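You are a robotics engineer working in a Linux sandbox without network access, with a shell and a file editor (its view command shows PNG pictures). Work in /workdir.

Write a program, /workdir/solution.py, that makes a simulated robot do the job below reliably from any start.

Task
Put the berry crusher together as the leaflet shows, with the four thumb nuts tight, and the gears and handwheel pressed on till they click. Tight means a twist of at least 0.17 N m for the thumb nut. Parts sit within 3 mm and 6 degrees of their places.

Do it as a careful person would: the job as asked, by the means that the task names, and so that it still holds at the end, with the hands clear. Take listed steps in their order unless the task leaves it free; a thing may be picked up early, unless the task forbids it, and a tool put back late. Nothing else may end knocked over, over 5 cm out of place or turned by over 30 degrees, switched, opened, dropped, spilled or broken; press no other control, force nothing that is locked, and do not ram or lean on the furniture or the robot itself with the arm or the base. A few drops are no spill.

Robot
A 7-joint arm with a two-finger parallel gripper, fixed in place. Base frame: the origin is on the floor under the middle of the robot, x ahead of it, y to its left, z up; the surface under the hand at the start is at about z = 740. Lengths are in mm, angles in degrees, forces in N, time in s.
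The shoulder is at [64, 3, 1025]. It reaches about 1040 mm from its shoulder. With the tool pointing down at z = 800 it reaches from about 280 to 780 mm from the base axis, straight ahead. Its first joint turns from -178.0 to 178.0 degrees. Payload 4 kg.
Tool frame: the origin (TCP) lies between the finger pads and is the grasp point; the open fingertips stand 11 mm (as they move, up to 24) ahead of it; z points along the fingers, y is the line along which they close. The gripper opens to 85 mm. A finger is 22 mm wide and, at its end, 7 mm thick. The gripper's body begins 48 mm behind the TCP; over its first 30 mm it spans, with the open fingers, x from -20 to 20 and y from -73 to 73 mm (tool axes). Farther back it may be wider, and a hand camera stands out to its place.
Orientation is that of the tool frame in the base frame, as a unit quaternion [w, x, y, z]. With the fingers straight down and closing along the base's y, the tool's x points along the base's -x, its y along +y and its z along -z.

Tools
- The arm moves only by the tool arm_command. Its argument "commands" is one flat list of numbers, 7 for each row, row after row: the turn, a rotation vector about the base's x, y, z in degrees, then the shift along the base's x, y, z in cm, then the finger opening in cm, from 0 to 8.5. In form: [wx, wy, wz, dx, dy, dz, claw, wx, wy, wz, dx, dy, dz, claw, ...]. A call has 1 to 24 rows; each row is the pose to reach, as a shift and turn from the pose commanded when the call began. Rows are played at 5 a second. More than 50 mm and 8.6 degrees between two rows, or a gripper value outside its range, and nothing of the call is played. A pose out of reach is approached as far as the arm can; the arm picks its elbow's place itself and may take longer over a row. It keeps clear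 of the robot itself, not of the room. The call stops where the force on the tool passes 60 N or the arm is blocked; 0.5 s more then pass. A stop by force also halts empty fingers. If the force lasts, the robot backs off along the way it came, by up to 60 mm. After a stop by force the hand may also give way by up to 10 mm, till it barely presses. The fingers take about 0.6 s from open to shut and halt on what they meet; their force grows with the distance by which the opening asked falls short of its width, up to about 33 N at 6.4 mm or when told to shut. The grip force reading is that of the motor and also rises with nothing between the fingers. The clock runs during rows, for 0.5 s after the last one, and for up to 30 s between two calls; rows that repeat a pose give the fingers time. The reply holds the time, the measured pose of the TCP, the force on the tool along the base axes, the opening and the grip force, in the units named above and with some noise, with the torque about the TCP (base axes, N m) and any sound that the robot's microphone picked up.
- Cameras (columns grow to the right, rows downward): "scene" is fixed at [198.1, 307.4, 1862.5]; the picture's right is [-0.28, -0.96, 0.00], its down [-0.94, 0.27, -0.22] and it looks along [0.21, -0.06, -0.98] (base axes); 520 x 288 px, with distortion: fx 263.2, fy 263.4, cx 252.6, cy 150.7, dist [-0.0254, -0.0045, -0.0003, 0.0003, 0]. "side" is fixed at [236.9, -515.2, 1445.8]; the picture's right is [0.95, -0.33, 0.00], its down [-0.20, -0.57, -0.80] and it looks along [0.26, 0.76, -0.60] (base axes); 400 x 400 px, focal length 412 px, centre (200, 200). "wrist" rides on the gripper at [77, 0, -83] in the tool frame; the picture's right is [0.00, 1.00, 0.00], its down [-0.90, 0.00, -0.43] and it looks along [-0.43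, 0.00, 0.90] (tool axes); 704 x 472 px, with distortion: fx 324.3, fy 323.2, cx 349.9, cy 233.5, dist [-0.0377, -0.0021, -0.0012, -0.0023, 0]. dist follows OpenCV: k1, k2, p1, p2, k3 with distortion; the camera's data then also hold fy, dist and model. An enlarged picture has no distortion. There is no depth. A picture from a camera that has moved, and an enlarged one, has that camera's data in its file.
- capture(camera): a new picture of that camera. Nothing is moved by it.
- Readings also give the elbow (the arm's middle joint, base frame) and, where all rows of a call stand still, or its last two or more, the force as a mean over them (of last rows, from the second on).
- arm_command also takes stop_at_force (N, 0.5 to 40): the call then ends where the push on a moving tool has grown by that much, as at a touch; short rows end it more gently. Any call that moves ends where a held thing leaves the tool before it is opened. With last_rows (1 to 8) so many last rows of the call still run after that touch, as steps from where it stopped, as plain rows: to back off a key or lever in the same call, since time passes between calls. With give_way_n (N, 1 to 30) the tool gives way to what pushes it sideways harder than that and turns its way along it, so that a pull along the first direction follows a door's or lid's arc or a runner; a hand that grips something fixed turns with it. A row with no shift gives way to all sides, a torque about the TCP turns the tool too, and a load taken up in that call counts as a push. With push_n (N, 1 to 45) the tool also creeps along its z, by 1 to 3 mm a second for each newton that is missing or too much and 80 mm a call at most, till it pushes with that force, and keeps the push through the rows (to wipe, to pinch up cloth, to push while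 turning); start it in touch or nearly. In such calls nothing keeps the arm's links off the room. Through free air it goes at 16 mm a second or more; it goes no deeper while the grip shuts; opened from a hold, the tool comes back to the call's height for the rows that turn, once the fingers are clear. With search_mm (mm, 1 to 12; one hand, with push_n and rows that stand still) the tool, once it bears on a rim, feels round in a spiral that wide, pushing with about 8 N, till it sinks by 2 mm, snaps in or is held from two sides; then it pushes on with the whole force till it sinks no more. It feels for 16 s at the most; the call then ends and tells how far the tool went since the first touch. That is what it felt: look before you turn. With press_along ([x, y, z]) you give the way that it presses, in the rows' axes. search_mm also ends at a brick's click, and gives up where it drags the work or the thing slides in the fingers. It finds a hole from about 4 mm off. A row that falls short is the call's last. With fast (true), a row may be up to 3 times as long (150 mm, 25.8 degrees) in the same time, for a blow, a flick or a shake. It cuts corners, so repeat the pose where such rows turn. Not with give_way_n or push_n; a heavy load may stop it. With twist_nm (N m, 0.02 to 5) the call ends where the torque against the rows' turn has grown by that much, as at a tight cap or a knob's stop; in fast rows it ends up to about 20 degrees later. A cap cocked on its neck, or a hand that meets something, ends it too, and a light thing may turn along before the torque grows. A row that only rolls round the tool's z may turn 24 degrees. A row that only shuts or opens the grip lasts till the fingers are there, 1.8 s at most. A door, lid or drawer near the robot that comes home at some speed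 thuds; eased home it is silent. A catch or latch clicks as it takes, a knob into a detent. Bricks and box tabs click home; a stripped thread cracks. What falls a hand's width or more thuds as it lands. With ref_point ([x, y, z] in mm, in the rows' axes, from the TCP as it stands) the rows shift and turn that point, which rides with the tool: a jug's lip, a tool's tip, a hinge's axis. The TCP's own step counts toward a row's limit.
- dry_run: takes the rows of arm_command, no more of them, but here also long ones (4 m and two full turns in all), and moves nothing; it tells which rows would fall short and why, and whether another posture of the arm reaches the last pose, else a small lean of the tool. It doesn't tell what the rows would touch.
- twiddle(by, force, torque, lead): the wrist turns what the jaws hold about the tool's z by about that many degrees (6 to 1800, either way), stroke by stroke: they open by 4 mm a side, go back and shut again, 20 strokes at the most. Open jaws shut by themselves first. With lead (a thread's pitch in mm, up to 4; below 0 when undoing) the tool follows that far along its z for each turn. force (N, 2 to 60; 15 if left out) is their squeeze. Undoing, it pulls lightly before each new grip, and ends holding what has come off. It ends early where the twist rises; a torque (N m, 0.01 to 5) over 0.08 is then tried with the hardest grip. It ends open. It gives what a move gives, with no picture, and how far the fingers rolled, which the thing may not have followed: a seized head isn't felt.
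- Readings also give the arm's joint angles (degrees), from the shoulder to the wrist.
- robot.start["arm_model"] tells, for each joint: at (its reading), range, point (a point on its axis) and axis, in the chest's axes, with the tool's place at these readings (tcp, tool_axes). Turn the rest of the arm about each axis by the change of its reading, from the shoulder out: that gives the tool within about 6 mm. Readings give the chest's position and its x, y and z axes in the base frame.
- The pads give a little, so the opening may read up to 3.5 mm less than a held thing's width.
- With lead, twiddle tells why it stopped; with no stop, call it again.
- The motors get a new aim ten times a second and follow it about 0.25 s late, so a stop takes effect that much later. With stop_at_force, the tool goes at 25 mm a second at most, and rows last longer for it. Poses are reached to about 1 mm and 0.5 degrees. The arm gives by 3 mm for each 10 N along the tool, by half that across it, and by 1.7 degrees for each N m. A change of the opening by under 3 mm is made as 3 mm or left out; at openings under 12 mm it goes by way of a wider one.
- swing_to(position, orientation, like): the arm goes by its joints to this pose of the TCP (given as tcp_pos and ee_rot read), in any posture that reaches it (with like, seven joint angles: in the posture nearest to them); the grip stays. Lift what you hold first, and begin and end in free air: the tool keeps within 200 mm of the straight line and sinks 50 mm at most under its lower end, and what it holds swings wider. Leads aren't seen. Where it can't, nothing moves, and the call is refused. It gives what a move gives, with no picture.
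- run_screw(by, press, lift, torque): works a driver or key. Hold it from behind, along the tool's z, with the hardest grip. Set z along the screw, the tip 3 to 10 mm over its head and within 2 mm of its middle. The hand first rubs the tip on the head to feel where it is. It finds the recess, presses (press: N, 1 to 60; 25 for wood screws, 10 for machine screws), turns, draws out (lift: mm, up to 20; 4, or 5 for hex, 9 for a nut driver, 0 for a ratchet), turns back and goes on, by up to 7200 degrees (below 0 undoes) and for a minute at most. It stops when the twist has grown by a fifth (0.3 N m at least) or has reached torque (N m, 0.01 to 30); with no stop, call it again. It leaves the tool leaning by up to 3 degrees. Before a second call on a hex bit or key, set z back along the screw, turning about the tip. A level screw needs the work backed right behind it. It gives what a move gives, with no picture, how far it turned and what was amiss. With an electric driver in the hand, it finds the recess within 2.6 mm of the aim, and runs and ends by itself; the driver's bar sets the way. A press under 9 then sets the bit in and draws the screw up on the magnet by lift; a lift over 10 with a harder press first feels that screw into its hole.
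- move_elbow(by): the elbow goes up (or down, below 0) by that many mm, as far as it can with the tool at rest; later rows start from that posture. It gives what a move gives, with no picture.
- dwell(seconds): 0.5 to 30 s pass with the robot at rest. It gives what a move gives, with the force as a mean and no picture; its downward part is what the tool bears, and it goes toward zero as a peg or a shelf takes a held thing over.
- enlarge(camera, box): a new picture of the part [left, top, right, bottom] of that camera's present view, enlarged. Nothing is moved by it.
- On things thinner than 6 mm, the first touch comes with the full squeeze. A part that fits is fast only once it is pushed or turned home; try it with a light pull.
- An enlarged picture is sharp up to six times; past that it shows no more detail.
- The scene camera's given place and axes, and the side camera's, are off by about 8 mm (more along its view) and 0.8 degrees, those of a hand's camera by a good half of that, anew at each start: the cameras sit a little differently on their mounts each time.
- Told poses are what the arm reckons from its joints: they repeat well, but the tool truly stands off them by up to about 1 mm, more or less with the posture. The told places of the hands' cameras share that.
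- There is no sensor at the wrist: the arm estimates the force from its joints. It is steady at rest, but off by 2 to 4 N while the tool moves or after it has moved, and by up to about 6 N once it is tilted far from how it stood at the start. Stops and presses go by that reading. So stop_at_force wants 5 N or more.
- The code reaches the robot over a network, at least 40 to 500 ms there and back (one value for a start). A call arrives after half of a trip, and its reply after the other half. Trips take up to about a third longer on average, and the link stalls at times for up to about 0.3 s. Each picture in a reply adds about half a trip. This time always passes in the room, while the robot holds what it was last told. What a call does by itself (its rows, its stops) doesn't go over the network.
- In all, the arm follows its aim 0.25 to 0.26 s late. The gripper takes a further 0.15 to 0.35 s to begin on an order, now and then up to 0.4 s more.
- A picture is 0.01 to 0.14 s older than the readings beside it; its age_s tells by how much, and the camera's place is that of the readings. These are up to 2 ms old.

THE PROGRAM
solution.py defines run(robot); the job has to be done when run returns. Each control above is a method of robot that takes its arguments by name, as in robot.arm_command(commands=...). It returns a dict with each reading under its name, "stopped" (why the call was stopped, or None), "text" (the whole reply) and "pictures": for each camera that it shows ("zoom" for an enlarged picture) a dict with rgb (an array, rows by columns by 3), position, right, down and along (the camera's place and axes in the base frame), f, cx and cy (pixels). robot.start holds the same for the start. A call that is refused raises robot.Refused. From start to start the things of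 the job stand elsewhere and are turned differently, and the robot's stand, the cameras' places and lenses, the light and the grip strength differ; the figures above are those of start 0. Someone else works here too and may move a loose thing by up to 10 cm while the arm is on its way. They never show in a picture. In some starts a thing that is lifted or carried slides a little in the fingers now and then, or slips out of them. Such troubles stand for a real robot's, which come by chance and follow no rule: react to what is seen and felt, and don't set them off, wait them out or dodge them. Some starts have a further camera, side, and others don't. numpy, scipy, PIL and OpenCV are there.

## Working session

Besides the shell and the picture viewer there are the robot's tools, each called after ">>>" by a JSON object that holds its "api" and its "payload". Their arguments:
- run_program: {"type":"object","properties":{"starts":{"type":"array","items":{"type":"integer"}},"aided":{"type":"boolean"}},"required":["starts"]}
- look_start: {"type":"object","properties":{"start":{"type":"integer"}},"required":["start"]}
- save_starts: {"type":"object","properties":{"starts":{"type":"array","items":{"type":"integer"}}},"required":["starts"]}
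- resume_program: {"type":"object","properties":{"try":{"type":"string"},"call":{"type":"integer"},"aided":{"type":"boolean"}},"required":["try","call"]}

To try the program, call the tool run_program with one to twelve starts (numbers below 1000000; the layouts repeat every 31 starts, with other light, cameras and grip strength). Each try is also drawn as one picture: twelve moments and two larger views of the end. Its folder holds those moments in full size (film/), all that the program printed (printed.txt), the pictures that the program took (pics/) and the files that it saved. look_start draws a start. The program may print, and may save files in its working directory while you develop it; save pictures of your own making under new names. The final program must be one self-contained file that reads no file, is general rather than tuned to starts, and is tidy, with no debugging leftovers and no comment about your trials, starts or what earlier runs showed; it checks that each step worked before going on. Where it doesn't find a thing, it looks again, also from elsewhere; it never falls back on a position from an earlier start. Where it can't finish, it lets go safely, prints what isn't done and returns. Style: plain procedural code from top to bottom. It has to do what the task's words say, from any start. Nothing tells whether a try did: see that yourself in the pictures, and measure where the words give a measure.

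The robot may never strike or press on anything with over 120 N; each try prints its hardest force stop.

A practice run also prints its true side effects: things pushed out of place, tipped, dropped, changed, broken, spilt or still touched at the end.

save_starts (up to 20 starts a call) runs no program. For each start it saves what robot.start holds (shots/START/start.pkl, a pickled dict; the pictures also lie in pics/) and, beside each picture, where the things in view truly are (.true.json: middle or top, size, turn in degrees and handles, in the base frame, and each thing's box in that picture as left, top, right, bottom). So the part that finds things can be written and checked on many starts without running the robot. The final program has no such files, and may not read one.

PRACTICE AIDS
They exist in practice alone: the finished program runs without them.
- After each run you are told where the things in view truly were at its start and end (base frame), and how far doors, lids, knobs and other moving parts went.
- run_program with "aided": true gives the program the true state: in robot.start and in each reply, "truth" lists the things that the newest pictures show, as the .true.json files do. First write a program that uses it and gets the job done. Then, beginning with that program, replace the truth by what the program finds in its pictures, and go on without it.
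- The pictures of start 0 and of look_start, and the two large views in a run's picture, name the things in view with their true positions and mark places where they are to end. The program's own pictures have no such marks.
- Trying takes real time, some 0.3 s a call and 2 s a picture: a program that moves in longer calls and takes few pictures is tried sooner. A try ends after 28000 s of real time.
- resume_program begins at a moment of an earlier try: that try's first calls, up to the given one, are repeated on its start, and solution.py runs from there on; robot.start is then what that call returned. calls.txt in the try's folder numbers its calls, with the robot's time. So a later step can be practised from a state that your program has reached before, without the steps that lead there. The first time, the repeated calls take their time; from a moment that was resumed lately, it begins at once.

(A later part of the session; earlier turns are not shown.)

```bash
cd /workdir && cat src/30_*.py src/40_*.py
```

```text
# ---------------------------------------------------------------- pictures and edge fitting

def make_view(picture):
    """A picture with its camera; self.cover lists the solids that may hide things in it."""
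    axes = np.column_stack([picture['right'], picture['down'], picture['along']])
    rgb = np.ascontiguousarray(picture['rgb'])
    tone = cv2.GaussianBlur(rgb.astype(np.float32), (0, 0), 0.7)
    grain = float(np.median(abs(tone[:, 2:] - tone[:, :-2]))) / 2
    told = pose(picture['position'], Rotation.from_matrix(axes).as_matrix())
    return SimpleNamespace(rgb=rgb, tone=tone, grain=max(grain, 0.15), told=told, T=told, cover=[],
                           focal=np.array([picture['f'], picture.get('fy', picture['f'])], float),
                           centre=np.array([picture['cx'], picture['cy']]) - 0.5,
                           dist=np.array(picture.get('dist', np.zeros(5)), float))


def project(view, points):
    p = apply(inverse(view.T), points)
    x, y = np.moveaxis(p[..., :2] / np.maximum(p[..., 2:], 1.0), -1, 0).clip(-1.6, 1.6)
    k1, k2, p1, p2, k3 = view.dist
    r2 = x * x + y * y
    k = 1 + r2 * (k1 + r2 * (k2 + r2 * k3))
    xy = [x * k + 2 * p1 * x * y + p2 * (r2 + 2 * x * x), y * k + p1 * (r2 + 2 * y * y) + 2 * p2 * x * y]
    return np.where(p[..., 2:] > 1, np.stack(xy, -1) * view.focal + view.centre, -1e4)


def on_level(view, pixels, z):
    """Where the rays through these pixels meet the level z."""
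    xy = (np.array(pixels, float).reshape(-1, 1, 2) - view.centre) / view.focal
    xy = cv2.undistortPoints(xy, np.eye(3), view.dist)[:, 0]
    rays = np.column_stack([xy, np.ones(len(xy))]) @ view.T[:3, :3].T
    return view.T[:3, 3] + rays * ((z - view.T[2, 3]) / rays[:, 2:])


def in_picture(view, pixels, margin=3):
    return ((pixels > margin) & (pixels < np.array(view.rgb.shape[1::-1]) - 1 - margin)).all(-1)


def sample(image, pixels):
    pixels = pixels.astype(np.float32)
    return cv2.remap(image, pixels[..., 0], pixels[..., 1], cv2.INTER_LINEAR, borderMode=cv2.BORDER_REPLICATE)


def visible_edges(view, model, T, cover=()):
    """The model's edge points that the view shows: index, place, pixel and normal in the picture."""
    eye = apply(inverse(T), view.T[:3, 3])
    to_eye = eye - model.points
    facing = (to_eye * model.first).sum(1) * (to_eye * model.second).sum(1)
    index = np.flatnonzero((~model.smooth | (facing < 0)) & in_picture(view, project(view, apply(T, model.points))))
    index = index[~hidden(model.planes, model.points[index], eye)]
    index = index[~hidden(view.cover + list(cover), apply(T, model.points[index]), view.T[:3, 3])]
    points = apply(T, model.points[index])
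    pixels = project(view, points)
    along = project(view, points + 0.2 * model.tangents[index] @ T[:3, :3].T) - pixels
    scale = view.focal[0] / apply(inverse(view.T), points)[:, 2]
    keep = np.linalg.norm(along, axis=1) > 0.04 * scale
    along = unit(along[keep])
    return SimpleNamespace(index=index[keep], points=points[keep], pixels=pixels[keep], along=along,
                           normals=along[:, ::-1] * [1, -1], scale=scale[keep], weights=model.weights[index[keep]])


def edge_profiles(view, edges, reach):
    """Edge strength across each edge point, pixel by pixel, in units of the picture's grain."""
    steps = np.arange(-reach - 1, reach + 2)
    across = edges.pixels[:, None] + steps[None, :, None] * edges.normals[:, None]
    strips = [sample(view.tone, across + k * edges.along[:, None]) for k in (-3, -1.5, 0, 1.5, 3)]
    mean = sum(strips) / 5
    slope = np.linalg.norm(mean[:, 2:] - mean[:, :-2], axis=2) / 2
    drift = np.linalg.norm(strips[4] + strips[3] - strips[1] - strips[0], axis=2)[:, 1:-1] / 9
    return np.maximum(slope - 0.8 * drift, 0) / view.grain * in_picture(view, across[:, 1:-1], 1)


def nearest_edges(profiles, spread):
    """Offset (pixels) and weight of the likeliest edge in each profile."""
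    left, mid, right = profiles[:, :-2], profiles[:, 1:-1], profiles[:, 2:]
    steps = np.arange(mid.shape[1]) - mid.shape[1] // 2
    offsets = steps + ((left - right) / np.minimum(2 * (left - 2 * mid + right), -1e-6)).clip(-0.5, 0.5)
    strength = np.where((mid >= left) & (mid > right) & (mid > 2), mid, 0)
    best = (np.sqrt(strength) * np.exp(-0.5 * (offsets / spread[:, None]) ** 2)).argmax(1)
    rows = np.arange(len(mid))
    found = strength[rows, best]
    return offsets[rows, best], found / (found + 4)


def twists(T, shifts=(), turns=()):
    """Free motions of a thing: shifts along, and turns about, axes of the frame T."""
    rows = [np.r_[np.zeros(3), T[:3, :3] @ a] for a in shifts]
    for a in turns:
        w = np.radians(T[:3, :3] @ a)
        rows.append(np.r_[w, np.cross(T[:3, 3], w)])
    return np.array(rows)


def displaced(T, motions, amounts):
    w, v = np.split(np.asarray(amounts) @ motions, 2)
    return pose(T[:3, 3] + np.cross(w, T[:3, 3]) + v, rotation(np.degrees(w)) @ T[:3, :3])


def pixel_rates(view, edges, motions):
    """How far each edge point moves in the picture for one unit of each motion."""
    moved = edges.points + 0.05 * (np.cross(motions[:, None, :3], edges.points) + motions[:, None, 3:])
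    return (project(view, moved) - edges.pixels) / 0.05


def edge_rates(view, edges, motions):
    return (pixel_rates(view, edges, motions) * edges.normals).sum(2).T


def edge_channels(tone, grain):
    """Edge strength from 0 to 1 at each pixel, for each of eight directions of the edge's normal."""
    gx, gy = (cv2.Sobel(tone, cv2.CV_32F, *order, scale=1 / 8) for order in ((1, 0), (0, 1)))
    xx, xy, yy = (cv2.GaussianBlur((a * b).sum(2), (0, 0), 0.8) for a, b in ((gx, gx), (gx, gy), (gy, gy)))
    sharp = np.sqrt((xx - yy) ** 2 + 4 * xy ** 2)
    strength = np.maximum(np.sqrt(sharp) / grain - 1.5, 0)
    strength /= strength + 6
    cos, sin = (xx - yy) / (sharp + 1e-6), 2 * xy / (sharp + 1e-6)
    return [strength * np.maximum(cos * float(np.cos(a)) + sin * float(np.sin(a)), 0) ** 2
            for a in np.arange(8) * np.pi / 4]


def channel_of(normals):
    return np.rint(np.arctan2(normals[..., 1], normals[..., 0]) / np.pi * 8).astype(int) % 8


def widened_channels(view, radius):
    """A view's edge channels as bytes, widened by so many pixels; the newest ones are kept for use."""
    maps = next((maps for other, r, maps in S.channels if other is view and r == radius), None)
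    if maps is None:
        if radius:
            disc = cv2.getStructuringElement(cv2.MORPH_ELLIPSE, (radius | 1, radius | 1))
            maps = np.array([cv2.GaussianBlur(cv2.dilate(c, disc), (0, 0), radius / 2) for c in widened_channels(view, 0)])
        else:
            maps = np.array([(255 * c).astype(np.uint8) for c in edge_channels(view.tone, view.grain)])
        S.channels = S.channels[-11:] + [(view, radius, maps)]
    return maps


def coarse_fit(views, model, T, motions, spans, cover=()):
    """Try a grid of displacements within the spans; gives the pose that meets the most edges, and its score."""
    count = {1: 41, 2: 25, 3: 15, 4: 9}.get(len(spans), 5)
    grid = np.stack(np.meshgrid(*[np.linspace(-s, s, count) for s in spans]), -1).reshape(-1, len(spans))
    total, used = -1e-4 * ((grid / spans) ** 2).sum(1), 5
    for view in views:
        edges = visible_edges(view, model, T, cover)
        if len(edges.index) < 5:
            continue
        rates = pixel_rates(view, edges, motions)
        cell = np.median((np.linalg.norm(rates, axis=2).T * spans).max(1)) / (count - 1)
        maps = widened_channels(view, int(np.clip(round(cell), 1, 12)))
        stride = 1 + len(edges.index) // 250
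        channels = channel_of(edges.normals)
        for i in range(0, len(channels), stride):
            u, v = np.rint(edges.pixels[i] + grid @ rates[:, i]).astype(int).T
            strength = maps[channels[i], v.clip(0, maps.shape[1] - 1), u.clip(0, maps.shape[2] - 1)]
            total += strength * (edges.weights[i] * stride / 255)
        used += edges.weights.sum()
    return displaced(T, motions, grid[total.argmax()]), total.max() / used


def matched_edges(view, model, T, spread, cover=()):
    """The model's visible edge points, each with the picture's nearest edge within about spread mm."""
    edges = visible_edges(view, model, T, cover)
    if len(edges.index) < 3:
        return None
    width = np.maximum(spread * edges.scale, 0.9)
    edges.offsets, strength = nearest_edges(edge_profiles(view, edges, int(2.5 * width.max()) + 2), width)
    edges.met = np.minimum(1.4 * strength, 1) * (abs(edges.offsets) < 1.3 * width)
    edges.pull = np.sqrt(strength * edges.weights) / (1 + (edges.offsets / width) ** 2) / np.maximum(0.25 * edges.scale, 0.7)
    return edges


def fine_fit(views, model, T, motions, cover=(), spreads=(1.5, 1.0, 0.7, 0.5, 0.35, 0.35), slack=20.0):
    """Pull the model onto the nearest edges; gives the pose and the share of its edges that are met.

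    The slack tells, for each motion, about how far the true pose may be from the given one.
    """
    gone, stiffness = np.zeros(len(motions)), np.ones(len(motions)) / np.square(slack)
    for spread in spreads:
        square, side, met, seen = np.zeros((len(motions),) * 2), np.zeros(len(motions)), 0.0, 0.0
        for view in views:
            edges = matched_edges(view, model, T, spread, cover)
            if edges:
                rows = edge_rates(view, edges, motions) * edges.pull[:, None]
                square, side = square + rows.T @ rows, side + rows.T @ (edges.offsets * edges.pull)
                met, seen = met + edges.met @ edges.weights, seen + edges.weights.sum()
        trust = min(1, 60 / max(seen, 1))
        step = np.linalg.solve(trust * square + np.diag(stiffness + 0.05), trust * side - stiffness * gone)
        T, gone = displaced(T, motions, step), gone + step
    return T, met / max(seen, 15)


def advantage(view, model, T, other, cover=()):
    """How much better a pose meets the picture than another, from -1 to 1, on the edges where the two differ."""
    shares = []
    for own, rival in ((T, other), (other, T)):
        edges = matched_edges(view, model, own, 0.35, cover)
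        if not edges:
            return 0.0
        apart = ((project(view, apply(rival, model.points[edges.index])) - edges.pixels) * edges.normals).sum(1)
        weights = edges.weights * (abs(apart) > np.maximum(0.6 * edges.scale, 1.5))
        shares.append(edges.met @ weights / max(weights.sum(), 4))
    return shares[0] - shares[1]
# ---------------------------------------------------------------- the crusher and the hand
# The frame's axes: x along the rollers toward the gears, y to the back, z up from the bench.

WALL_X, ROLLER_Y, ROLLER_Z, STUD_Y, STUD_TOP, WALL_TOP = 68.0, 21.5, 89.5, 58.0, 132.0, 97.0

# Where a part that has toppled can be held: the line along which the fingers close, their opening, a point between them.
PINCHES = {'bearing': [(X, 20.8, (0, 0, 13)), (Y, 36, (0, 0, 13)), (Z, 26, (0, 0, 13))],
           'bar': [(X, 19.6, (0, y, 10)) for y in (0, -40, 40)] + [(Z, 22, (0, y, 11)) for y in (-40, 40)],
           'guard': [(Y, 5.8, (0, 0, 20)), (Z, 40, (0, 0, 20))],
           'nut': [(X, 25.1, (0, 0, 12))], 'red gear': [(X, 36, (0, 0, 6))], 'blue gear': [(X, 53.3, (0, 0, 6))]}


def frame_model():
    post = prism([(-5.9, 70), (5.9, 70), (5.9, 94), (4, WALL_TOP), (-4, WALL_TOP), (-5.9, 94)], 0, 62.1, 73.9)
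    cheek = prism([(37.1, 70), (71.8, 70), (71.8, WALL_TOP), (39, WALL_TOP), (37.1, 94)], 0, 62.1, 73.9)
    stud = [cylinder(2.9, WALL_TOP, STUD_TOP - 1.5, (WALL_X, STUD_Y), sides=20),
            np.array([ring(2.9, STUD_TOP - 1.5, (WALL_X, STUD_Y)), ring(1.8, STUD_TOP - 0.3, (WALL_X, STUD_Y))])]
    channel = [box(56.2, 62.1, 41.2, 43.4, 53.7, 96), box(56.2, 62.1, 52.2, 54.3, 53.7, 96)]
    return make_model([box(-99.8, 99.8, -84.8, 84.8, 0, 5)] + mirrored([box(-40, 40, 72, 75.2, 5, 10.8)], 1)
                      + mirrored([box(62.1, 73.9, -71.8, 71.8, 5, 70), post], 0)
                      + mirrored([cheek] + stud + channel, 0, 1))


def rectangle(a, b, z):
    return np.array([(-a, -b, z), (a, -b, z), (a, b, z), (-a, b, z)], float)


def rounded_rectangle(a, b, radius, z):
    return np.array([np.sign(corner) * (a - radius, b - radius, 0) + radius * direction(90 * k + t) + z * Z
                     for k, corner in enumerate(((1, 1, 0), (-1, 1, 0), (-1, -1, 0), (1, -1, 0)))
                     for t in np.linspace(0, 90, 6)])


def gear_model(teeth, tip):
    root = tip - 2.55
    tooth = prism([(root - 0.3, -1.75), (tip, -0.9), (tip, 0.9), (root - 0.3, 1.75)], 2, 0, 12)
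    return make_model([cylinder(root, 0, 12, sides=2 * teeth), cylinder(12, 12, 20.4)]
                      + [apply(turn(Z, 360 * k / teeth), tooth) for k in range(teeth)], [ring(5.25, 20.4)], step=2.5)


def roller_model(long):
    steps = [(19.1, -56, 56), (6, -80, -56), (6, 56, 81), (5, 81, 101.7)] + [(4, 101.7, 121.7)] * long
    return make_model([cylinder(radius, low, high, axis=0, sides=24) for radius, low, high in steps])


def make_kinds():
    """The kinds of things on the bench, the most distinctive first."""
    bearing = ([box(-10.4, 10.4, -14.9, 14.9, 0, 13.5)] + mirrored([box(6.7, 10.4, 14.9, 18, 0, 26)], 0, 1)
               + mirrored([prism([(6.4, 13.5), (14.9, 13.5), (14.9, 26), (8.5, 26), (6.4, 23)], 0, -10.4, 10.4)], 1))
    bar = [box(-9.8, 9.8, -72, 72, 0, 16)] + mirrored([prism([(17.7, 16), (72, 16), (72, 22), (21, 22)], 0, -9.8, 9.8)], 1)
    hopper = [box(-73, 73, -66, 66, 66, 88), np.array([rectangle(55.5, 36.4, 26), rectangle(73, 66, 66)]),
              box(-55.5, 55.5, -36.4, 36.4, 0, 26), box(-77.8, 77.8, -17, 17, 0, 3)]
    pan = np.array([rounded_rectangle(52.8, 69.9, 11.5, z) for z in (3, 39.5)])
    pan_walls = [box(-52.8, 52.8, -69.9, 69.9, 0, 1.2)] + mirrored([box(51, 52.8, -68, 68, 0, 39.5)], 0) \
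        + mirrored([box(-51, 51, 68, 69.9, 0, 39.5)], 1)
    wheel = [cylinder(45.2, 0, 12, sides=48), cylinder(11.7, 12, 21.8), cylinder(9.1, 18, 48, (36, 0), sides=24),
             np.array([ring(9.1, 48, (36, 0), 24), ring(6, 53, (36, 0), 24)])]
    nut = [cylinder(12.55, 5.5, 18.8), cylinder(8.4, 0, 5.5)]
    wheel_rings = [ring(4.2, 21.8), ring(36.2, 13.5, sides=48), ring(43.4, 13.5, sides=48)]
    leaflet = prism([(0, 0), (168, 258), (168, 0)], 0, -210, 210)
    # name: model, number, height at rest, turn that repeats its shape, level of its plainest outline, colour
    table = {
        'frame': (frame_model(), 0, 0, 180, 5, 'green'),
        'leaflet': (make_model([], [leaflet[[0, 1, 1, 0], [0, 0, 1, 1]]], 8, [leaflet]), 1, 0, 360, 0, 'paper'),
        'red roller': (roller_model(True), 1, 19.3, 360, 0, 'red'),
        'blue roller': (roller_model(False), 1, 19.3, 360, 0, 'blue'),
        'wheel': (make_model(wheel, wheel_rings), 1, 0, 360, 12, 'black'),
        'hopper': (make_model(hopper, [rectangle(71, 64, 88)]), 1, 0, 180, 88, None),
        'pan': (make_model([pan], [rounded_rectangle(51.3, 68.4, 10, 39.5)], walls=pan_walls), 1, 0, 180, 39.5, None),
        'guard': (make_model([box(-61, 61, -2.9, 2.9, 0, 40)], step=2), 2, 4, 180, 40, 'paper'),
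        'bar': (make_model(bar, [ring(4, 22, (0, y)) for y in (-STUD_Y, STUD_Y)], step=2), 2, 0, 180, 22, None),
        'blue gear': (gear_model(27, 26.85), 1, 0, 360 / 27, 12, 'blue'),
        'red gear': (gear_model(18, 18.25), 1, 0, 360 / 18, 12, 'red'),
        'bearing': (make_model(bearing, step=1.5), 4, 0, 180, 26, 'bronze'),
        'nut': (make_model(nut, [ring(3.3, 18.8)], step=1.5), 4, 0, 0, 18.8, 'black'),
        'rack': (make_model([box(-35, 35, -40, 40, 0, 17.5)], step=2), 0, 0, 180, 17.5, None),
    }
    fields = ('model', 'number', 'rest', 'period', 'level', 'colour')
    return {name: SimpleNamespace(name=name, pinches=PINCHES.get(name, ()), **dict(zip(fields, row)))
            for name, row in table.items()}


def rest_pose(kind, side):
    """The pose of a thing that lies on one of its sides, with its middle over the origin."""
    axis = np.cross(side, -Z)
    M = turn(unit(axis) if norm(axis) > 1e-6 else X, angle_between(side, -Z))
    corners = apply(M, kind.model.corners)
    return pose(-(corners.min(0) + corners.max(0) * (1, 1, 0)) / (2, 2, 1)) @ M


def middle_of(kind, T):
    return apply(T, (kind.model.low + kind.model.high) / 2)


def is_round(kind):
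    return kind.period < 90


def lying_side(kind, T):
    """The side on which a thing in this pose lies, as a direction in its own axes."""
    down = -T[2, :3]
    if not kind.pinches:
        return -Z
    if is_round(kind) and abs(down[2]) < 0.7:
        return unit(down * (1, 1, 0))
    return np.sign(down) * np.eye(3)[abs(down).argmax()]


def pinches_across(kind, side):
    """The level lines along which the fingers can close on a thing that lies on this side."""
    if is_round(kind):
        axes = [direction(a) for a in range(0, 180, 20)] if side[2] else [np.cross(side, Z)]
        return [(axis, width, point) for _, width, point in kind.pinches for axis in axes]
    return [pinch for pinch in kind.pinches if pinch[0] @ side == 0]


def turns_left(kind, side):
    """How many quarter turns in the fingers stand a thing upright from this side."""
    if abs(side[2]) > 0.5:
        return 0 if side[2] < 0 else 2
    return 1 if any(abs(axis[2]) < 0.5 for axis, _, _ in pinches_across(kind, side)) else 2


def fingertip(opening):
    """How far the fingertips stand ahead of the TCP."""
    return 23.8 - 0.009 * (opening / 2 - 4) ** 2


def finger_solids(opening):
    y, z = opening / 2, fingertip(opening)
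    reach = 66 + 0.1 * opening
    return mirrored([box(-11, 11, y, y + 6.7, z - 38, z), box(-8, 8, y + 6.7, y + 13.5, z - 38, z - 6.5),
                     prism([(y + 2, z - 37), (y + 18, z - 37), (y + 31, z - 45), (reach, -80), (8, -80)], 0, -19, 19)], 1)


def hand_solids(opening):
    reach = 64 + 0.1 * opening
    return finger_solids(opening) + [
        box(-14, 14, -reach, reach, -96, -70), box(-20, 20, -42, 42, -104, -49),
        cylinder(40, -190, -100, sides=12), cylinder(48, -355, -190, sides=12), box(-57, -32, -18, 18, -122, -83),
        prism([(64, -95), (89, -83), (101, -106), (76, -118), (35, -126), (35, -112)], 1, -22, 22),
        box(30, 79, -45, 45, -168, -137)]
```

```bash
cd /workdir && cat src/50_*.py src/60_*.py
```

```text
# ---------------------------------------------------------------- moving the arm

class Trouble(Exception):
    """A step did not go as it should."""


class Hopeless(Exception):
    """The job cannot be finished."""


def take_readings(reply):
    if 'tcp_pos' in reply:
        w, x, y, z = reply['ee_rot']
        S.tool = pose(reply['tcp_pos'], Rotation.from_quat([x, y, z, w]).as_matrix())
        S.force, S.moment = np.array(reply['contact_force'], float), np.array(reply['moment'], float)
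        S.width = reply['width']
        S.joints = np.array(reply['joint angles'], float)
    if any(line.startswith('heard') and ('snap' in line or 'click' in line) for line in reply['text'].splitlines()):
        S.fastened = True
    return reply


def read_arm(start):
    arm = start['arm_model']
    shoulder, elbow, wrist = (np.array(arm['point'][i]) for i in (1, 3, 5))
    S.shoulder = np.array(start['chest position']) + (*arm['point'][0][:2], shoulder[2])
    S.upper_arm, S.forearm, S.hand = norm(elbow - shoulder), norm(wrist - elbow), norm(arm['tcp'] - wrist)


def posture(T):
    """Joint angles for a tool pose with the elbow up, and the reach (mm) that is left to spare."""
    wrist = T[:3, 3] - S.hand * T[:3, 2] - S.shoulder
    a, b, d = S.upper_arm, S.forearm, norm(wrist)
    lift = np.degrees(np.arccos(np.clip((a * a + d * d - b * b) / (2 * a * d), -1, 1)))
    bend = np.degrees(np.arccos(np.clip((d * d - a * a - b * b) / (2 * a * b), -1, 1)))
    swing, lean = heading(wrist), angle_between(wrist, Z) - lift
    M = (rotation(Z * swing) @ rotation(Y * (lean + bend))).T @ T[:3, :3] @ rotation(Z * 180)
    roll, pitch = -heading(M[:, 2]), angle_between(M[:, 2], Z)
    if abs(roll) > 90 and pitch < 40:
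        roll, pitch = wrap(roll + 180), -pitch
    spin = -heading((rotation(Y * -pitch) @ rotation(Z * roll) @ M)[:, 0])
    return np.array([swing, lean, 0, bend, roll, pitch, spin]), a + b - d


def strain(T):
    """Zero for a comfortable pose, growing toward the arm's limits; infinite beyond them."""
    q, spare = posture(T)
    if spare < 6 or q[3] > 141 or abs(q[4]) > 135 or abs(q[5]) > 113 or abs(q[6]) > 168 or abs(q[0]) > 168:
        return np.inf
    return float(np.sum(np.maximum([(35 - spare) / 15, (q[3] - 132) / 8, (q[5] - 100) / 12, (abs(q[6]) - 145) / 20,
                                    (20 - q[5]) / 20 * min(1, abs(q[4]) / 20)], 0)))


def hand_pose(place, roll, lean=(0, 0)):
    """A tool pose by its roll (0: camera outward) and its lean (outward, to the left) from straight down."""
    bearing = heading(np.asarray(place) - S.shoulder)
    return pose(place, rotation(Z * bearing) @ rotation((lean[1], -lean[0], 0)) @ rotation(Z * roll) @ rotation(X * 180))


def tool_pose(q):
    """The tool's pose in a posture with the elbow up."""
    swing, lean, _, bend, roll, pitch, spin = q
    upper, fore = (rotation(Z * swing) @ rotation(Y * angle) for angle in (lean, lean + bend))
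    axes = fore @ rotation(Z * -roll) @ rotation(Y * pitch) @ rotation(Z * (180 - spin))
    return pose(S.shoulder + S.upper_arm * upper[:, 2] + S.forearm * fore[:, 2] + S.hand * axes[:, 2], axes)


def line(start, end, step=45.0, angle=8.0):
    """Poses along the straight way from one tool pose to another."""
    offset, spin = end[:3, 3] - start[:3, 3], rotation_vector(end[:3, :3] @ start[:3, :3].T)
    count = int(max(1, np.ceil(norm(offset) / step), np.ceil(norm(spin) / angle)))
    return [pose(start[:3, 3] + offset * t, rotation(spin * t) @ start[:3, :3]) for t in np.arange(1, count + 1) / count]


def raised(T, by):
    return shift(z=by) @ T


def play(poses, **options):
    """Run through tool poses at the present opening; gives the last reply."""
    for first in range(0, len(poses), 20):
        chunk = poses[first:first + 20]
        rows = [[*rotation_vector(T[:3, :3] @ S.aim[:3, :3].T), *(T[:3, 3] - S.aim[:3, 3]) / 10, S.opening / 10]
                for T in chunk]
        reply = take_readings(S.robot.arm_command(commands=np.round(rows, 4).ravel().tolist(), **options))
        cut_short = reply['stopped'] or 'out of reach' in reply['text']
        S.aim = S.tool if cut_short else chunk[-1]
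        if cut_short:
            break
    return reply


def go(*targets, step=45.0, **options):
    """Straight moves through free air."""
    poses = [S.aim]
    for T in targets:
        poses += line(poses[-1], T, step)
    reply = play(poses[1:] + poses[-1:], **options)
    if not options and not reply['stopped'] and 3 < norm(S.tool[:3, 3] - targets[-1][:3, 3]) < 40:
        log('   resync', S.tool[:3, 3] - targets[-1][:3, 3], S.force)
        S.aim = S.tool
        reply = play(line(S.aim, targets[-1], step) + [targets[-1]], **options)
    if reply['stopped'] or norm(S.tool[:3, 3] - targets[-1][:3, 3]) > 8:
        raise Trouble(f"the hand did not get through ({reply['stopped'] or 'out of reach'})")


def set_opening(opening):
    S.opening = float(np.clip(opening, 0, 85))
    return play([S.aim] * 3)


def within_reach(T):
    """The pose itself, or the nearest one toward the shoulder that the arm can take."""
    for _ in range(60):
        if posture(T)[1] >= 12:
            break
        T = pose(-5 * direction(heading(T[:3, 3] - S.shoulder))) @ T
    return T


def lifted(T, level):
    """The pose raised toward a level, as far as the wrist allows."""
    poses = (within_reach(raised(T, up)) for up in np.arange(level - T[2, 3], 0, -20))
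    return next((P for P in poses if abs(posture(P)[0][5]) < 112), T)


def arc(start, end):
    """Poses on the way that the joints take, which keeps all of them within their ranges."""
    a, b = posture(start)[0], posture(end)[0]
    near = S.joints[6] + (S.joints[4] - a[4]) * np.cos(np.radians(a[5]))
    a[6] = near + wrap(a[6] - near)
    count = int(norm((b - a) * (2, 2, 0, 1.5, 1, 1, 1)) / 7) + 1
    return [tool_pose(a + (b - a) * t) for t in np.arange(1, count + 1) / count]


def swing(T):
    """Go to a pose in free air in the posture with the elbow up."""
    x, y, z, w = Rotation.from_matrix(T[:3, :3]).as_quat().tolist()
    take_readings(S.robot.swing_to(position=T[:3, 3].tolist(), orientation=[w, x, y, z], like=posture(T)[0].tolist()))
    S.aim = S.tool


def creep(T, way, run, tolerance):
    """Come to a pose along a way in short steps, aiming off sideways as far as the arm's friction asks.

    Gives that offset.
    """
    offset = np.zeros(3)
    for _ in range(4):
        for left in np.linspace(run, 0, 4):
            P = pose(-way * left) @ T
            go(pose(offset) @ P)
            error = P[:3, 3] - S.tool[:3, 3]
            error -= way * (error @ way)
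            if left:
                offset = (offset + 0.6 * error * (left < run)).clip(-2, 2)
        if norm(error) < tolerance:
            break
        offset = (offset + 0.6 * error).clip(-2, 2)
    return offset


# ---------------------------------------------------------------- looking

def wrist_view(picture):
    view = make_view(picture)
    view.T = view.told @ S.mount_error
    view.tool, view.width = S.tool, S.width
    view.cover = placed_planes([(n, d + 1.2) for n, d in map(planes_of, finger_solids(S.width))], S.tool)
    return view


def look():
    return wrist_view(S.robot.capture(camera='wrist')['pictures']['wrist'])


def look_closely():
    """The part of the wrist camera's view that lies beside the fingers, enlarged twice."""
    return wrist_view(S.robot.enlarge(camera='wrist', box=[176, 46, 528, 282])['pictures']['zoom'])


def viewpoint(target, distance, roll, lean=(0, 0)):
    """A tool pose from which the camera sees the target beside the fingers."""
    sight = rotation(Y * -13) @ Z * distance + S.mount[:3, 3]
    T = hand_pose(target, roll, lean)
    for _ in range(6):
        T = hand_pose(target - T[:3, :3] @ sight, roll, lean)
    return T


def colour_mask(view, colour):
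    """Pixels of a plain colour, once the light's tint and strength are taken out."""
    r, g, b = np.moveaxis((view.tone + 3) / S.tint, -1, 0)
    beige = (abs(r / g - 1.09) < 0.06) & (abs(b / g - 0.8) < 0.05) & (g > 70)
    light = np.percentile(g[beige], 70) if beige.mean() > 0.02 else 150
    tests = {'green': lambda: (g > 1.22 * r) & (g > 1.08 * b) & (g > 16),
             'red': lambda: (r > 1.7 * g) & (g < 1.45 * b) & (r > 0.3 * light),
             'blue': lambda: (b > 1.35 * r) & (b > 1.1 * g) & (b > 0.23 * light),
             'bronze': lambda: (r > 1.2 * g) & (r < 2.2 * g) & (g > 1.55 * b) & (r > 0.27 * light),
             'black': lambda: (g < 0.7 * light) & (b > 0.84 * g) & (r < 1.25 * g) & (g < 1.12 * r) & (b < 1.2 * r),
             'paper': lambda: (g > 0.8 * light) & (b > 0.85 * g) & (b < g) & (r < 1.15 * g),
             'beige': lambda: beige & (g > 0.6 * light)}
    return tests[colour]().astype(np.uint8)


def green_patch(view):
    """The middle of the largest green patch that could be the frame, or None."""
    mask = cv2.morphologyEx(colour_mask(view, 'green'), cv2.MORPH_CLOSE, np.ones((5, 5)))
    best = (3000, None)
    for contour in cv2.findContours(mask, cv2.RETR_EXTERNAL, cv2.CHAIN_APPROX_SIMPLE)[0]:
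        outline = on_level(view, contour, S.bench + 30)[:, :2].astype(np.float32)
        middle, sides, _ = cv2.minAreaRect(outline)
        area = cv2.contourArea(outline)
        if area > best[0] and max(sides) < 400 and 250 < norm(middle - S.shoulder[:2]) < 900:
            best = (area, np.array([*middle, S.bench + 50]))
    return best[1]


def flat_motions(T):
    return twists(T, (X, Y), (Z,))


def frame_in(view):
    """The frame's pose, but for half a turn, from one view; None if it is not there."""
    middle = green_patch(view)
    if middle is None:
        return None
    model = S.kinds['frame'].model
    guesses = [flat_pose(*middle[:2], S.bench, yaw) for yaw in range(0, 180, 10)]
    T = max((coarse_fit([view], model, G, flat_motions(G), (28, 28, 5)) for G in guesses), key=lambda fit: fit[1])[0]
    T = coarse_fit([view], model, T, twists(T, (X, Y, Z), (Z,)), (4, 4, 8, 2))[0]
    T, met = fine_fit([view], model, T, twists(T, (X, Y, Z), (Z,)), spreads=(3, 2, 1.5, 1, 0.7))
    return T if met > 0.45 else None


def sweep_poses():
    return [hand_pose(S.shoulder * (1, 1, 0) + 480 * direction(bearing) + (S.bench + 380) * Z, 90)
            for bearing in (30, 60, 90, 120, 0, -30, -60, -90)]


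def find_frame():
    """Take up a posture with the elbow up over the green frame and find its pose roughly."""
    pictures = S.robot.start['pictures']
    patches = [green_patch(make_view(pictures[name])) for name in ('scene', 'wrist', 'side') if name in pictures]
    hints = [within_reach(viewpoint(p, 350, 90)) for p in patches if p is not None]
    for T in hints + sweep_poses():
        try:
            if abs(wrap(S.joints[2])) > 30 or S.joints[1] < 0:
                swing(T)
            travel(T, 300)
        except S.robot.Refused:
            continue
        patch = green_patch(look())
        if patch is not None:
            travel(within_reach(viewpoint(patch, 320, 90)), 250)
            frame = frame_in(look())
            if frame is not None:
                return frame
    raise Trouble('the frame was not found')


def adjust_camera(views, frame):
    """Solve for the camera's true place on the hand, and for the frame, from views all round the frame."""
    model = S.kinds['frame'].model
    located = []
    for view in views:
        motions = twists(raised(frame, 60), (X, Y, Z), (Z,))
        T = coarse_fit([view], model, frame, motions[:3], (14, 14, 14))[0]
        T = coarse_fit([view], model, T, motions, (3, 3, 4, 2))[0]
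        T, met = fine_fit([view], model, T, twists(raised(T, 60), (X, Y, Z), (X, Y, Z)), spreads=(2, 1.5, 1, .7, .5, .4))
        if met > 0.5:
            located.append((view.told, inverse(view.T) @ T))
    if len(located) < 4:
        raise Trouble('the frame was not seen from enough sides')
    corners = np.array([(x, y, z) for x in (-70, 70) for y in (-70, 70) for z in (0, 100)], float)

    def misfit(x):
        error, F = pose(x[:3], rotation(x[3:6])), flat_pose(*x[6:])
        gaps = [(apply(told @ error @ seen, corners) - apply(F, corners)).ravel() for told, seen in located]
        return np.concatenate(gaps + [x[:3] / 5, x[3:6], [(x[8] - S.bench) / 2]])

    x = least_squares(misfit, np.r_[np.zeros(6), frame[:3, 3], heading(frame[:3, 0])], loss='soft_l1', f_scale=0.5).x
    if np.median(abs(misfit(x))) > 0.8:
        raise Trouble('the views of the frame disagree')
    return pose(x[:3], rotation(x[3:6])), flat_pose(*x[6:])


def lettering(views, frame):
    """How white the base plate is where its word FRONT should be."""
    points = apply(frame, [(x, y, 5) for x in np.arange(-18, 18, 0.7) for y in np.arange(-83, -76, 0.7)])
    solids = placed_planes(S.kinds['frame'].model.planes, frame)
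    shares = []
    for view in views:
        pixels = project(view, points)
        seen = in_picture(view, pixels) & ~hidden(solids + view.cover, points + 0.3 * Z, view.T[:3, 3])
        if seen.sum() > 150:
            shares.append(np.ptp(np.percentile(sample(view.tone, pixels[seen][None])[0, :, 0], (10, 90))))
    return np.median(shares) if shares else 0.0


def bench_tint(views):
    """How the light tints things, told by the beige bench round the frame."""
    places = np.array([S.frame[:3, 3] + radius * direction(a) for radius in (150, 180, 210) for a in range(0, 360, 3)])
    pixels = [project(view, places) for view in views]
    colours = np.vstack([sample(view.tone, p[None])[0, in_picture(view, p)] + 3 for view, p in zip(views, pixels)])
    colours = colours[colours[:, 1] > np.median(colours[:, 1]) * 0.8]
    return (np.median(colours / colours[:, 1:2], axis=0) / (1.09, 1, 0.8)).astype(np.float32)


def calibrate():
    frame = find_frame()
    middle = frame[:3, 3] + 55 * Z
    views = []
    for distance, roll, lean in ((300, 150, (22, 0)), (235, 90, (5, 0)), (290, 90, (12, -25)), (260, 0, (12, 0)),
                                 (290, -90, (12, 25)), (235, -90, (5, 0)), (270, -150, (8, 0))):
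        poses = (viewpoint(middle, distance, roll, (lean[0] + more, lean[1])) for more in (0, 8, 16, 24))
        T = next((T for T in poses if strain(T) < np.inf), None)
        if T is not None:
            travel(T, 180)
            views.append(look())
    S.mount_error, frame = adjust_camera(views, frame)
    for view in views:
        view.T = view.told @ S.mount_error
    S.frame = max((frame, frame @ turn(Z, 180)), key=lambda F: lettering(views, F))
    S.bench = S.frame[2, 3]
    S.mount = S.mount @ S.mount_error
    S.tint = bench_tint(views)


def survey_views(radius, distance, roll):
    """Overlapping pictures of the bench, swept round the shoulder on both sides of the frame."""
    middle = heading(S.frame[:3, 3] - S.shoulder)
    views = []
    for offset in range(-72, 73, 16):
        target = S.shoulder * (1, 1, 0) + radius * direction(middle + offset) + S.bench * Z
        travel(within_reach(viewpoint(target, distance, roll)), 300, opening=85)
        views.append(look())
    return views


def begin(robot):
    S.robot = robot
    take_readings(robot.start)
    read_arm(robot.start)
    S.aim, S.opening = S.tool, 85.0
    S.bench = 740.0
    S.tint = np.ones(3, np.float32)
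    S.kinds, S.hands, S.things, S.held, S.last_seen, S.shunned = make_kinds(), {}, [], None, None, []
    S.mount = inverse(S.tool) @ make_view(robot.start['pictures']['wrist']).told
    S.mount_error, S.fastened, S.channels = np.eye(4), False, []
```

```bash
cd /workdir && cat src/65_*.py src/67_*.py
```

```text
# ---------------------------------------------------------------- finding the loose parts

CELL, PRESENT, FOUND = 2.0, 0.4, 0.45
SWEEPS = ((570, 450, 90), (430, 400, 75), (700, 420, 105))


def open_pixels(view):
    """Pixels that the hand does not hide."""
    mask = np.ones(view.rgb.shape[:2], np.uint8)
    for solid in hand_solids(view.width)[:8]:
        corners = project(view, apply(view.tool, solid.reshape(-1, 3)))
        cv2.fillConvexPoly(mask, cv2.convexHull(corners[corners[:, 0] > -9000].astype(np.int32)), 0)
    return cv2.erode(mask, np.ones((9, 9)))


def level_maps(views, places, colour):
    """What the views agree on at a level grid of places: edges in eight directions, a colour, and bare bench."""
    total, weights = np.zeros((10, *places.shape[:2]), np.float32), np.full(places.shape[:2], 0.01, np.float32)
    for view in views:
        rows, columns = (np.flatnonzero(abs(along - eye) < 420)
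                         for along, eye in ((places[:, 0, 1], view.T[1, 3]), (places[0, :, 0], view.T[0, 3])))
        if min(len(rows), len(columns)) < 5:
            continue
        window = np.s_[..., rows[0]:rows[-1], columns[0]:columns[-1]]
        near = places[window[1:]]
        pixels = project(view, near)
        steepness = unit(view.T[:3, 3] - near)[..., 2] ** 8
        weight = (in_picture(view, pixels, 6) * sample(open_pixels(view), pixels) * steepness).astype(np.float32)
        total[window] += weight * np.array(edge_channels(sample(view.tone, pixels), view.grain) + [
            sample(colour_mask(view, colour), pixels) if colour else np.ones_like(weight),
            sample(colour_mask(view, 'beige'), pixels)], np.float32)
        weights[window] += weight
    total /= weights
    return total


def gathered(maps, layers, offsets):
    """For every cell, the mean of the given layers at the given offsets (mm) from it."""
    cells = np.rint(offsets[:, :2] / CELL).astype(int)
    total = np.zeros(maps.shape[1:], np.float32)
    rows, columns = total.shape
    for layer, (u, v) in zip(layers, cells):
        if abs(u) < columns and abs(v) < rows:
            total[max(0, -v):rows - max(0, v), max(0, -u):columns - max(0, u)] += \
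                maps[layer, max(0, v):rows + min(0, v), max(0, u):columns + min(0, u)]
    return total / len(cells)


def thinned(items, count):
    return items[np.linspace(0, len(items) - 1, min(count, len(items))).astype(int)]


def colour_points(kind):
    """Points of a thing, on the level of its outline, that should show its colour."""
    x, y = np.meshgrid(*np.linspace(kind.model.low[:2], kind.model.high[:2], 23).T)
    points = np.column_stack([x.ravel(), y.ravel(), np.full(x.size, max(kind.level - 1.5, 1.5))])
    return thinned(points[inside(kind.model.walls, points, -1)], 41)


def candidates(kind, views, middle, reach, count):
    """The likeliest poses of a kind of thing at rest on the bench, within reach of a middle."""
    model = kind.model
    outline = thinned(np.flatnonzero((abs(model.points[:, 2] - kind.level) < 0.1) & (abs(model.tangents[:, 2]) < 0.1)), 71)
    size = np.linalg.norm(model.points[outline, :2], axis=1).max()
    steps = np.arange(-reach - size, reach + size, CELL)
    places = np.stack(np.broadcast_arrays(middle[0] + steps, middle[1] + steps[:, None], S.bench + kind.rest + kind.level), -1)
    maps = level_maps(views, places, kind.colour)
    yaws = np.linspace(0, kind.period, int(kind.period * min(size, 100) / 220) + 1, endpoint=False)
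    best, best_yaw, patch = np.zeros(maps.shape[1:]), np.zeros(maps.shape[1:]), colour_points(kind)
    for yaw in yaws if kind.name != 'wheel' else [0]:
        R = turn(Z, yaw)
        score = gathered(maps, channel_of(apply(R, np.cross(model.tangents[outline], Z))), apply(R, model.points[outline]))
        if kind.colour:
            score *= gathered(maps, [8] * len(patch), apply(R, patch))
        best_yaw[score > best] = yaw
        best = np.maximum(best, score)
    best *= np.minimum(3 * ndimage.uniform_filter(maps[9], int((2 * size + 40) / CELL)), 1)
    best *= np.linalg.norm(places[..., :2] - middle[:2], axis=2) < reach
    peaks = np.argwhere((best == ndimage.maximum_filter(best, 11)) & (best > 0.02))
    poses = (flat_pose(*places[v, u, :2], S.bench + kind.rest, best_yaw[v, u])
             for v, u in sorted(peaks, key=lambda peak: -best[tuple(peak)]))
    return [T for T, _ in zip((T for T in poses if not overlaps(kind, T)), range(count))]


def footprint(kind, T):
    return cv2.convexHull(apply(T, kind.model.corners)[:, :2].astype(np.float32))


def overlaps(kind, T):
    """Whether a thing in this pose would stand where one of the known things stands."""
    own = footprint(kind, T)
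    others = [footprint(thing.kind, thing.T) for thing in S.things if thing.kind.name != 'rack']
    return any(cv2.intersectConvexConvex(own, other)[0] > 0.25 * min(cv2.contourArea(own), cv2.contourArea(other))
               for other in others)


def cover_for(T, but=None):
    """The solids of the known things near a pose."""
    return [plane for thing in S.things if thing is not but and thing is not S.held and norm(thing.T[:2, 3] - T[:2, 3]) < 260
            for plane in placed_planes(thing.kind.model.walls, thing.T)]


def colour_share(kind, views, T):
    if not kind.colour:
        return 1.0
    shares = []
    for view in views:
        pixels = project(view, apply(T, colour_points(kind)))[None]
        seen = (in_picture(view, pixels) * sample(open_pixels(view), pixels)) > 0
        shares += list(sample(colour_mask(view, kind.colour), pixels)[seen])
    return np.mean(shares) if shares else 0.0


def period_of(kind, T):
    """The turn on the bench that repeats the shape of a thing in this pose; zero if it is round."""
    return kind.period if abs(T[2, 2]) > 0.97 else 360


def rest_motions(kind, T):
    return twists(pose(T[:3, 3]), (X, Y), (Z,) if period_of(kind, T) else ())


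def confirm(kind, views, T):
    """Fit a candidate to the views that see it best; gives its pose and a score from 0 to 1."""
    def sight(view):
        pixels = project(view, apply(T, thinned(kind.model.points, 30)))[None]
        return np.mean(in_picture(view, pixels) * sample(open_pixels(view), pixels)) * unit(view.T[:3, 3] - T[:3, 3])[2]
    views = sorted(views, key=sight)[-3:]
    size = abs(kind.model.points[:, :2]).max()
    spins = range(0, 360, 20) if kind.name == 'wheel' else (0, 180) if 'roller' in kind.name else (0,)
    spans = (30, 30, 5) if kind.name == 'leaflet' else (5, 5, 10 if kind.name == 'wheel' else 300 / size)
    motions = rest_motions(kind, T)
    T = max((coarse_fit(views, kind.model, T @ turn(Z, spin), motions, spans[:len(motions)]) for spin in spins),
            key=lambda fit: fit[1])[0]
    T, met = fine_fit(views, kind.model, T, rest_motions(kind, T), spreads=(3, 2, 1.5, 1, 1))
    return T, met * (1.5 if 'gear' in kind.name else 1) * min(1, 0.2 + 1.3 * colour_share(kind, views, T))


def add_thing(kind, T, seated=False, stray=False):
    S.things.append(SimpleNamespace(kind=kind, T=T, level=T[2, 3], seated=seated, stray=stray))
    return S.things[-1]


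def detect(kind, views, middle, reach, number):
    """Add up to so many things of a kind to the known things; gives them."""
    fits = [confirm(kind, views, T) for T in candidates(kind, views, middle, reach, number + 3)]
    found = []
    for T, score in sorted(fits, key=lambda fit: -fit[1]):
        log(kind.name, apply(inverse(S.frame), T[:3, 3]).round(), round(heading(T[:3, 0])), round(score, 2), overlaps(kind, T)) if score > 0.25 else None
        if score > 0.4 and len(found) < number and not overlaps(kind, T):
            found.append(add_thing(kind, T))
    return found


def missing(kind):
    return kind.number - sum(thing.kind is kind for thing in S.things)


def survey():
    """Find the leaflet and all the parts."""
    S.things = []
    add_thing(S.kinds['frame'], S.frame, seated=True)
    for sweep in SWEEPS:
        kinds = [kind for kind in S.kinds.values() if missing(kind) > 0]
        views = survey_views(*sweep) if kinds else []
        for kind in kinds:
            detect(kind, views, S.frame[:3, 3], 620, missing(kind))
    S.used_bench = cv2.convexHull(np.vstack([footprint(thing.kind, thing.T) for thing in S.things]))
    guards = loose('guard')
    if len(guards) == 2:
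        middle = (guards[0].T[:3, 3] + guards[1].T[:3, 3]) / 2
        add_thing(S.kinds['rack'], pose((*middle[:2], S.bench), guards[0].T[:3, :3]))


def loose(name):
    return [thing for thing in S.things if thing.kind.name == name and not thing.seated]


# ---------------------------------------------------------------- finding a part that was moved or has fallen

def new_colour(kind, view):
    """Pixels of a kind's colour that no known thing explains."""
    mask = colour_mask(view, kind.colour)
    for thing in S.things:
        if thing.kind.colour == kind.colour:
            hull = cv2.convexHull(project(view, apply(thing.T, thing.kind.model.corners)).astype(np.int32))
            if hull.min() > -9000:
                cv2.fillConvexPoly(mask, hull, 0)
    return mask


def colour_blobs(kind, views, middle, reach, top):
    """The middles of the blobs in space, up to the height top, on whose colour the views agree; the likeliest first."""
    steps, levels = np.arange(-reach, reach, 4.0), np.arange(3.0, top, 8)
    votes, seen = np.zeros((2, len(levels), len(steps), len(steps)), np.float32)
    for view in views:
        colour, free = new_colour(kind, view), open_pixels(view)
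        for k, z in enumerate(levels):
            pixels = project(view, np.stack(np.broadcast_arrays(middle[0] + steps, middle[1] + steps[:, None], S.bench + z), -1))
            shown = in_picture(view, pixels) * sample(free, pixels)
            votes[k] += shown * sample(colour, pixels)
            seen[k] += shown
    share = ndimage.uniform_filter(votes / np.maximum(seen, 2.4), (1, 2, 2))
    labels, count = ndimage.label(share > 0.55)
    index = np.arange(1, count + 1)
    bulk = ndimage.sum(share ** 4, labels, index) * 4 * 4 * 8 / np.prod(kind.model.high - kind.model.low)
    centres = ndimage.center_of_mass(share ** 8, labels, index)
    return [np.array([middle[0] - reach + 4 * x, middle[1] - reach + 4 * y, S.bench + 3 + 8 * z])
            for size, (z, y, x) in sorted(zip(bulk, centres), key=lambda blob: abs(np.log(blob[0]))) if 0.03 < size < 12]


def leads(kind, views, middle, reach, top):
    """Places, each with a likely turn, where a thing may be: by its upright outline or by its colour."""
    poses = [pose(middle_of(kind, T), T[:3, :3]) for T in candidates(kind, views, middle, reach, 2)]
    blobs = colour_blobs(kind, views, middle, reach, top)[:3] if kind.colour and kind.pinches else []
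    return [pose(blob) for blob in blobs] + [T for T in poses if all(norm(T[:3, 3] - blob) > 6 for blob in blobs)]


def refined(kind, views, T, cover):
    """Fit a thing in all six degrees of freedom; gives the evidence for it, its pose and the share of edges met."""
    motions = twists(pose(middle_of(kind, T)), (X, Y, Z), (X, Y, Z))
    T = coarse_fit(views, kind.model, T, motions[:3], (3, 3, 4), cover)[0]
    T, met = fine_fit(views, kind.model, T, motions, cover, (2.5, 2, 1.5, 1, 1, 0.7, 0.5, 0.5))
    length = sum(visible_edges(view, kind.model, T, cover).weights.sum() for view in views)
    return (met - 0.35) * length, T, met


def locate(kind, views, lead):
    """The best fit of a thing near a lead, on whichever side it lies or leans."""
    model, cover = kind.model, cover_for(lead)
    step = min(30, 1400 / norm(model.high - model.low))
    motions = twists(pose(lead[:3, 3]), (X, Y, Z), (Z,))
    fits = []
    for side in ((-Z, Y, Z) if is_round(kind) else (-Z, Y, X, Z))[:1 if not kind.pinches else 3 if kind.name == 'guard' else 4]:
        M = rest_pose(kind, side)
        M[:3, 3] -= middle_of(kind, M)
        guesses = [coarse_fit(views, model, lead @ turn(Z, yaw) @ M, motions, (9, 9, 12, min(step, period_of(kind, M) + 1) / 2), cover)
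                   for yaw in np.arange(0, period_of(kind, M) or 1, step)]
        fits += [refined(kind, views, T, cover) for T, _ in sorted(guesses, key=lambda fit: -fit[1])[:2]]
    fits.sort(key=lambda fit: -fit[0])
    log('   locate', kind.name, apply(inverse(S.frame), lead[:3, 3]).round(), [(round(f[0]), round(f[2], 2), f[1][2, :3].round(1).tolist()) for f in fits[:4]])
    return fits[0]


def settled(kind, T):
    """The exact pose of a thing that is seen to rest on the bench; else its pose as seen."""
    if 'roller' in kind.name:
        T = T @ turn(X, heading(T[2, [2, 1]]) * -1)
    if kind.name == 'guard' and T[2, 2] < -0.7:
        T = T @ shift(z=40) @ turn(X, 180)
    side = lying_side(kind, T)
    M = rest_pose(kind, side)
    flat = T @ inverse(M)
    if angle_between(flat[:3, 2], Z) < 6 and abs(flat[2, 3] - S.bench) < 2:
        middle = middle_of(kind, T)
        return flat_pose(*middle[:2], S.bench, heading(flat[:3, 0])) @ M
    return T


def views_round(place):
    """Enlarged pictures of a place on the bench from three sides."""
    middle, views = np.array([*place[:2], S.bench + 35]), []
    for roll, lean in ((100, (8, -8)), (0, (-4, 0)), (-100, (8, 8))):
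        poses = (viewpoint(middle, 330, roll + aside, (lean[0] + more, lean[1]))
                 for aside in (0, 35, -35) for more in (0, 8, 16, 24, -8, -16, 32))
        T = next((T for T in poses if strain(T) < np.inf and clearance(hand_model(85), T) > 15), None)
        if T is not None:
            travel(T, 180, opening=85)
            views.append(look_closely())
    return views


def clashes(kind, T):
    """Whether a thing in this pose would lie well inside a known one or under the bench."""
    points = apply(T, kind.model.points)
    return inside(cover_for(T), points, -1).mean() > 0.3 or points[:, 2].min() < S.bench - 4 or any(
        other.kind is kind and norm(middle_of(kind, other.T) - middle_of(kind, T)) < 12 for other in S.things)


def inspect(kind, guess):
    """Look for a thing of this kind in and round about a pose, and add it to the known things if it is there."""
    middle = middle_of(kind, guess)
    views = views_round(middle)
    if len(views) < 2:
        return
    fits = []
    for lead in [None] + leads(kind, views, middle, 150, 150) + [pose(middle)]:
        evidence, T, met = refined(kind, views, guess, cover_for(guess)) if lead is None else locate(kind, views, lead)
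        if met > FOUND and colour_share(kind, views, T) > 0.3 and not clashes(kind, T):
            fits.append((evidence, T, met))
            if met > 0.75:
                break
    if fits:
        T = settled(kind, max(fits, key=lambda fit: fit[0])[1])
        log('FOUND', kind.name, apply(inverse(S.frame), middle_of(kind, T)), T[2, :3], max(fits, key=lambda fit: fit[0])[2])
        for view in views: show(view, [(kind.model, T)], cover_for(T))
        add_thing(kind, T, stray=True)


def find_all(kind):
    """Look for things of a kind that are not where they were: first round about, then all over the bench."""
    guesses, S.last_seen = [] if S.last_seen is None else [S.last_seen], None
    for sweep in (None,) + SWEEPS:
        if sweep and missing(kind):
            views = survey_views(*sweep)
            guesses = leads(kind, views, S.frame[:3, 3], 620, 24)[:3] + [S.frame]
        for guess in guesses:
            if missing(kind):
                inspect(kind, guess)


def forget(thing):
    S.things = [other for other in S.things if other is not thing]
    S.last_seen = thing.T
```

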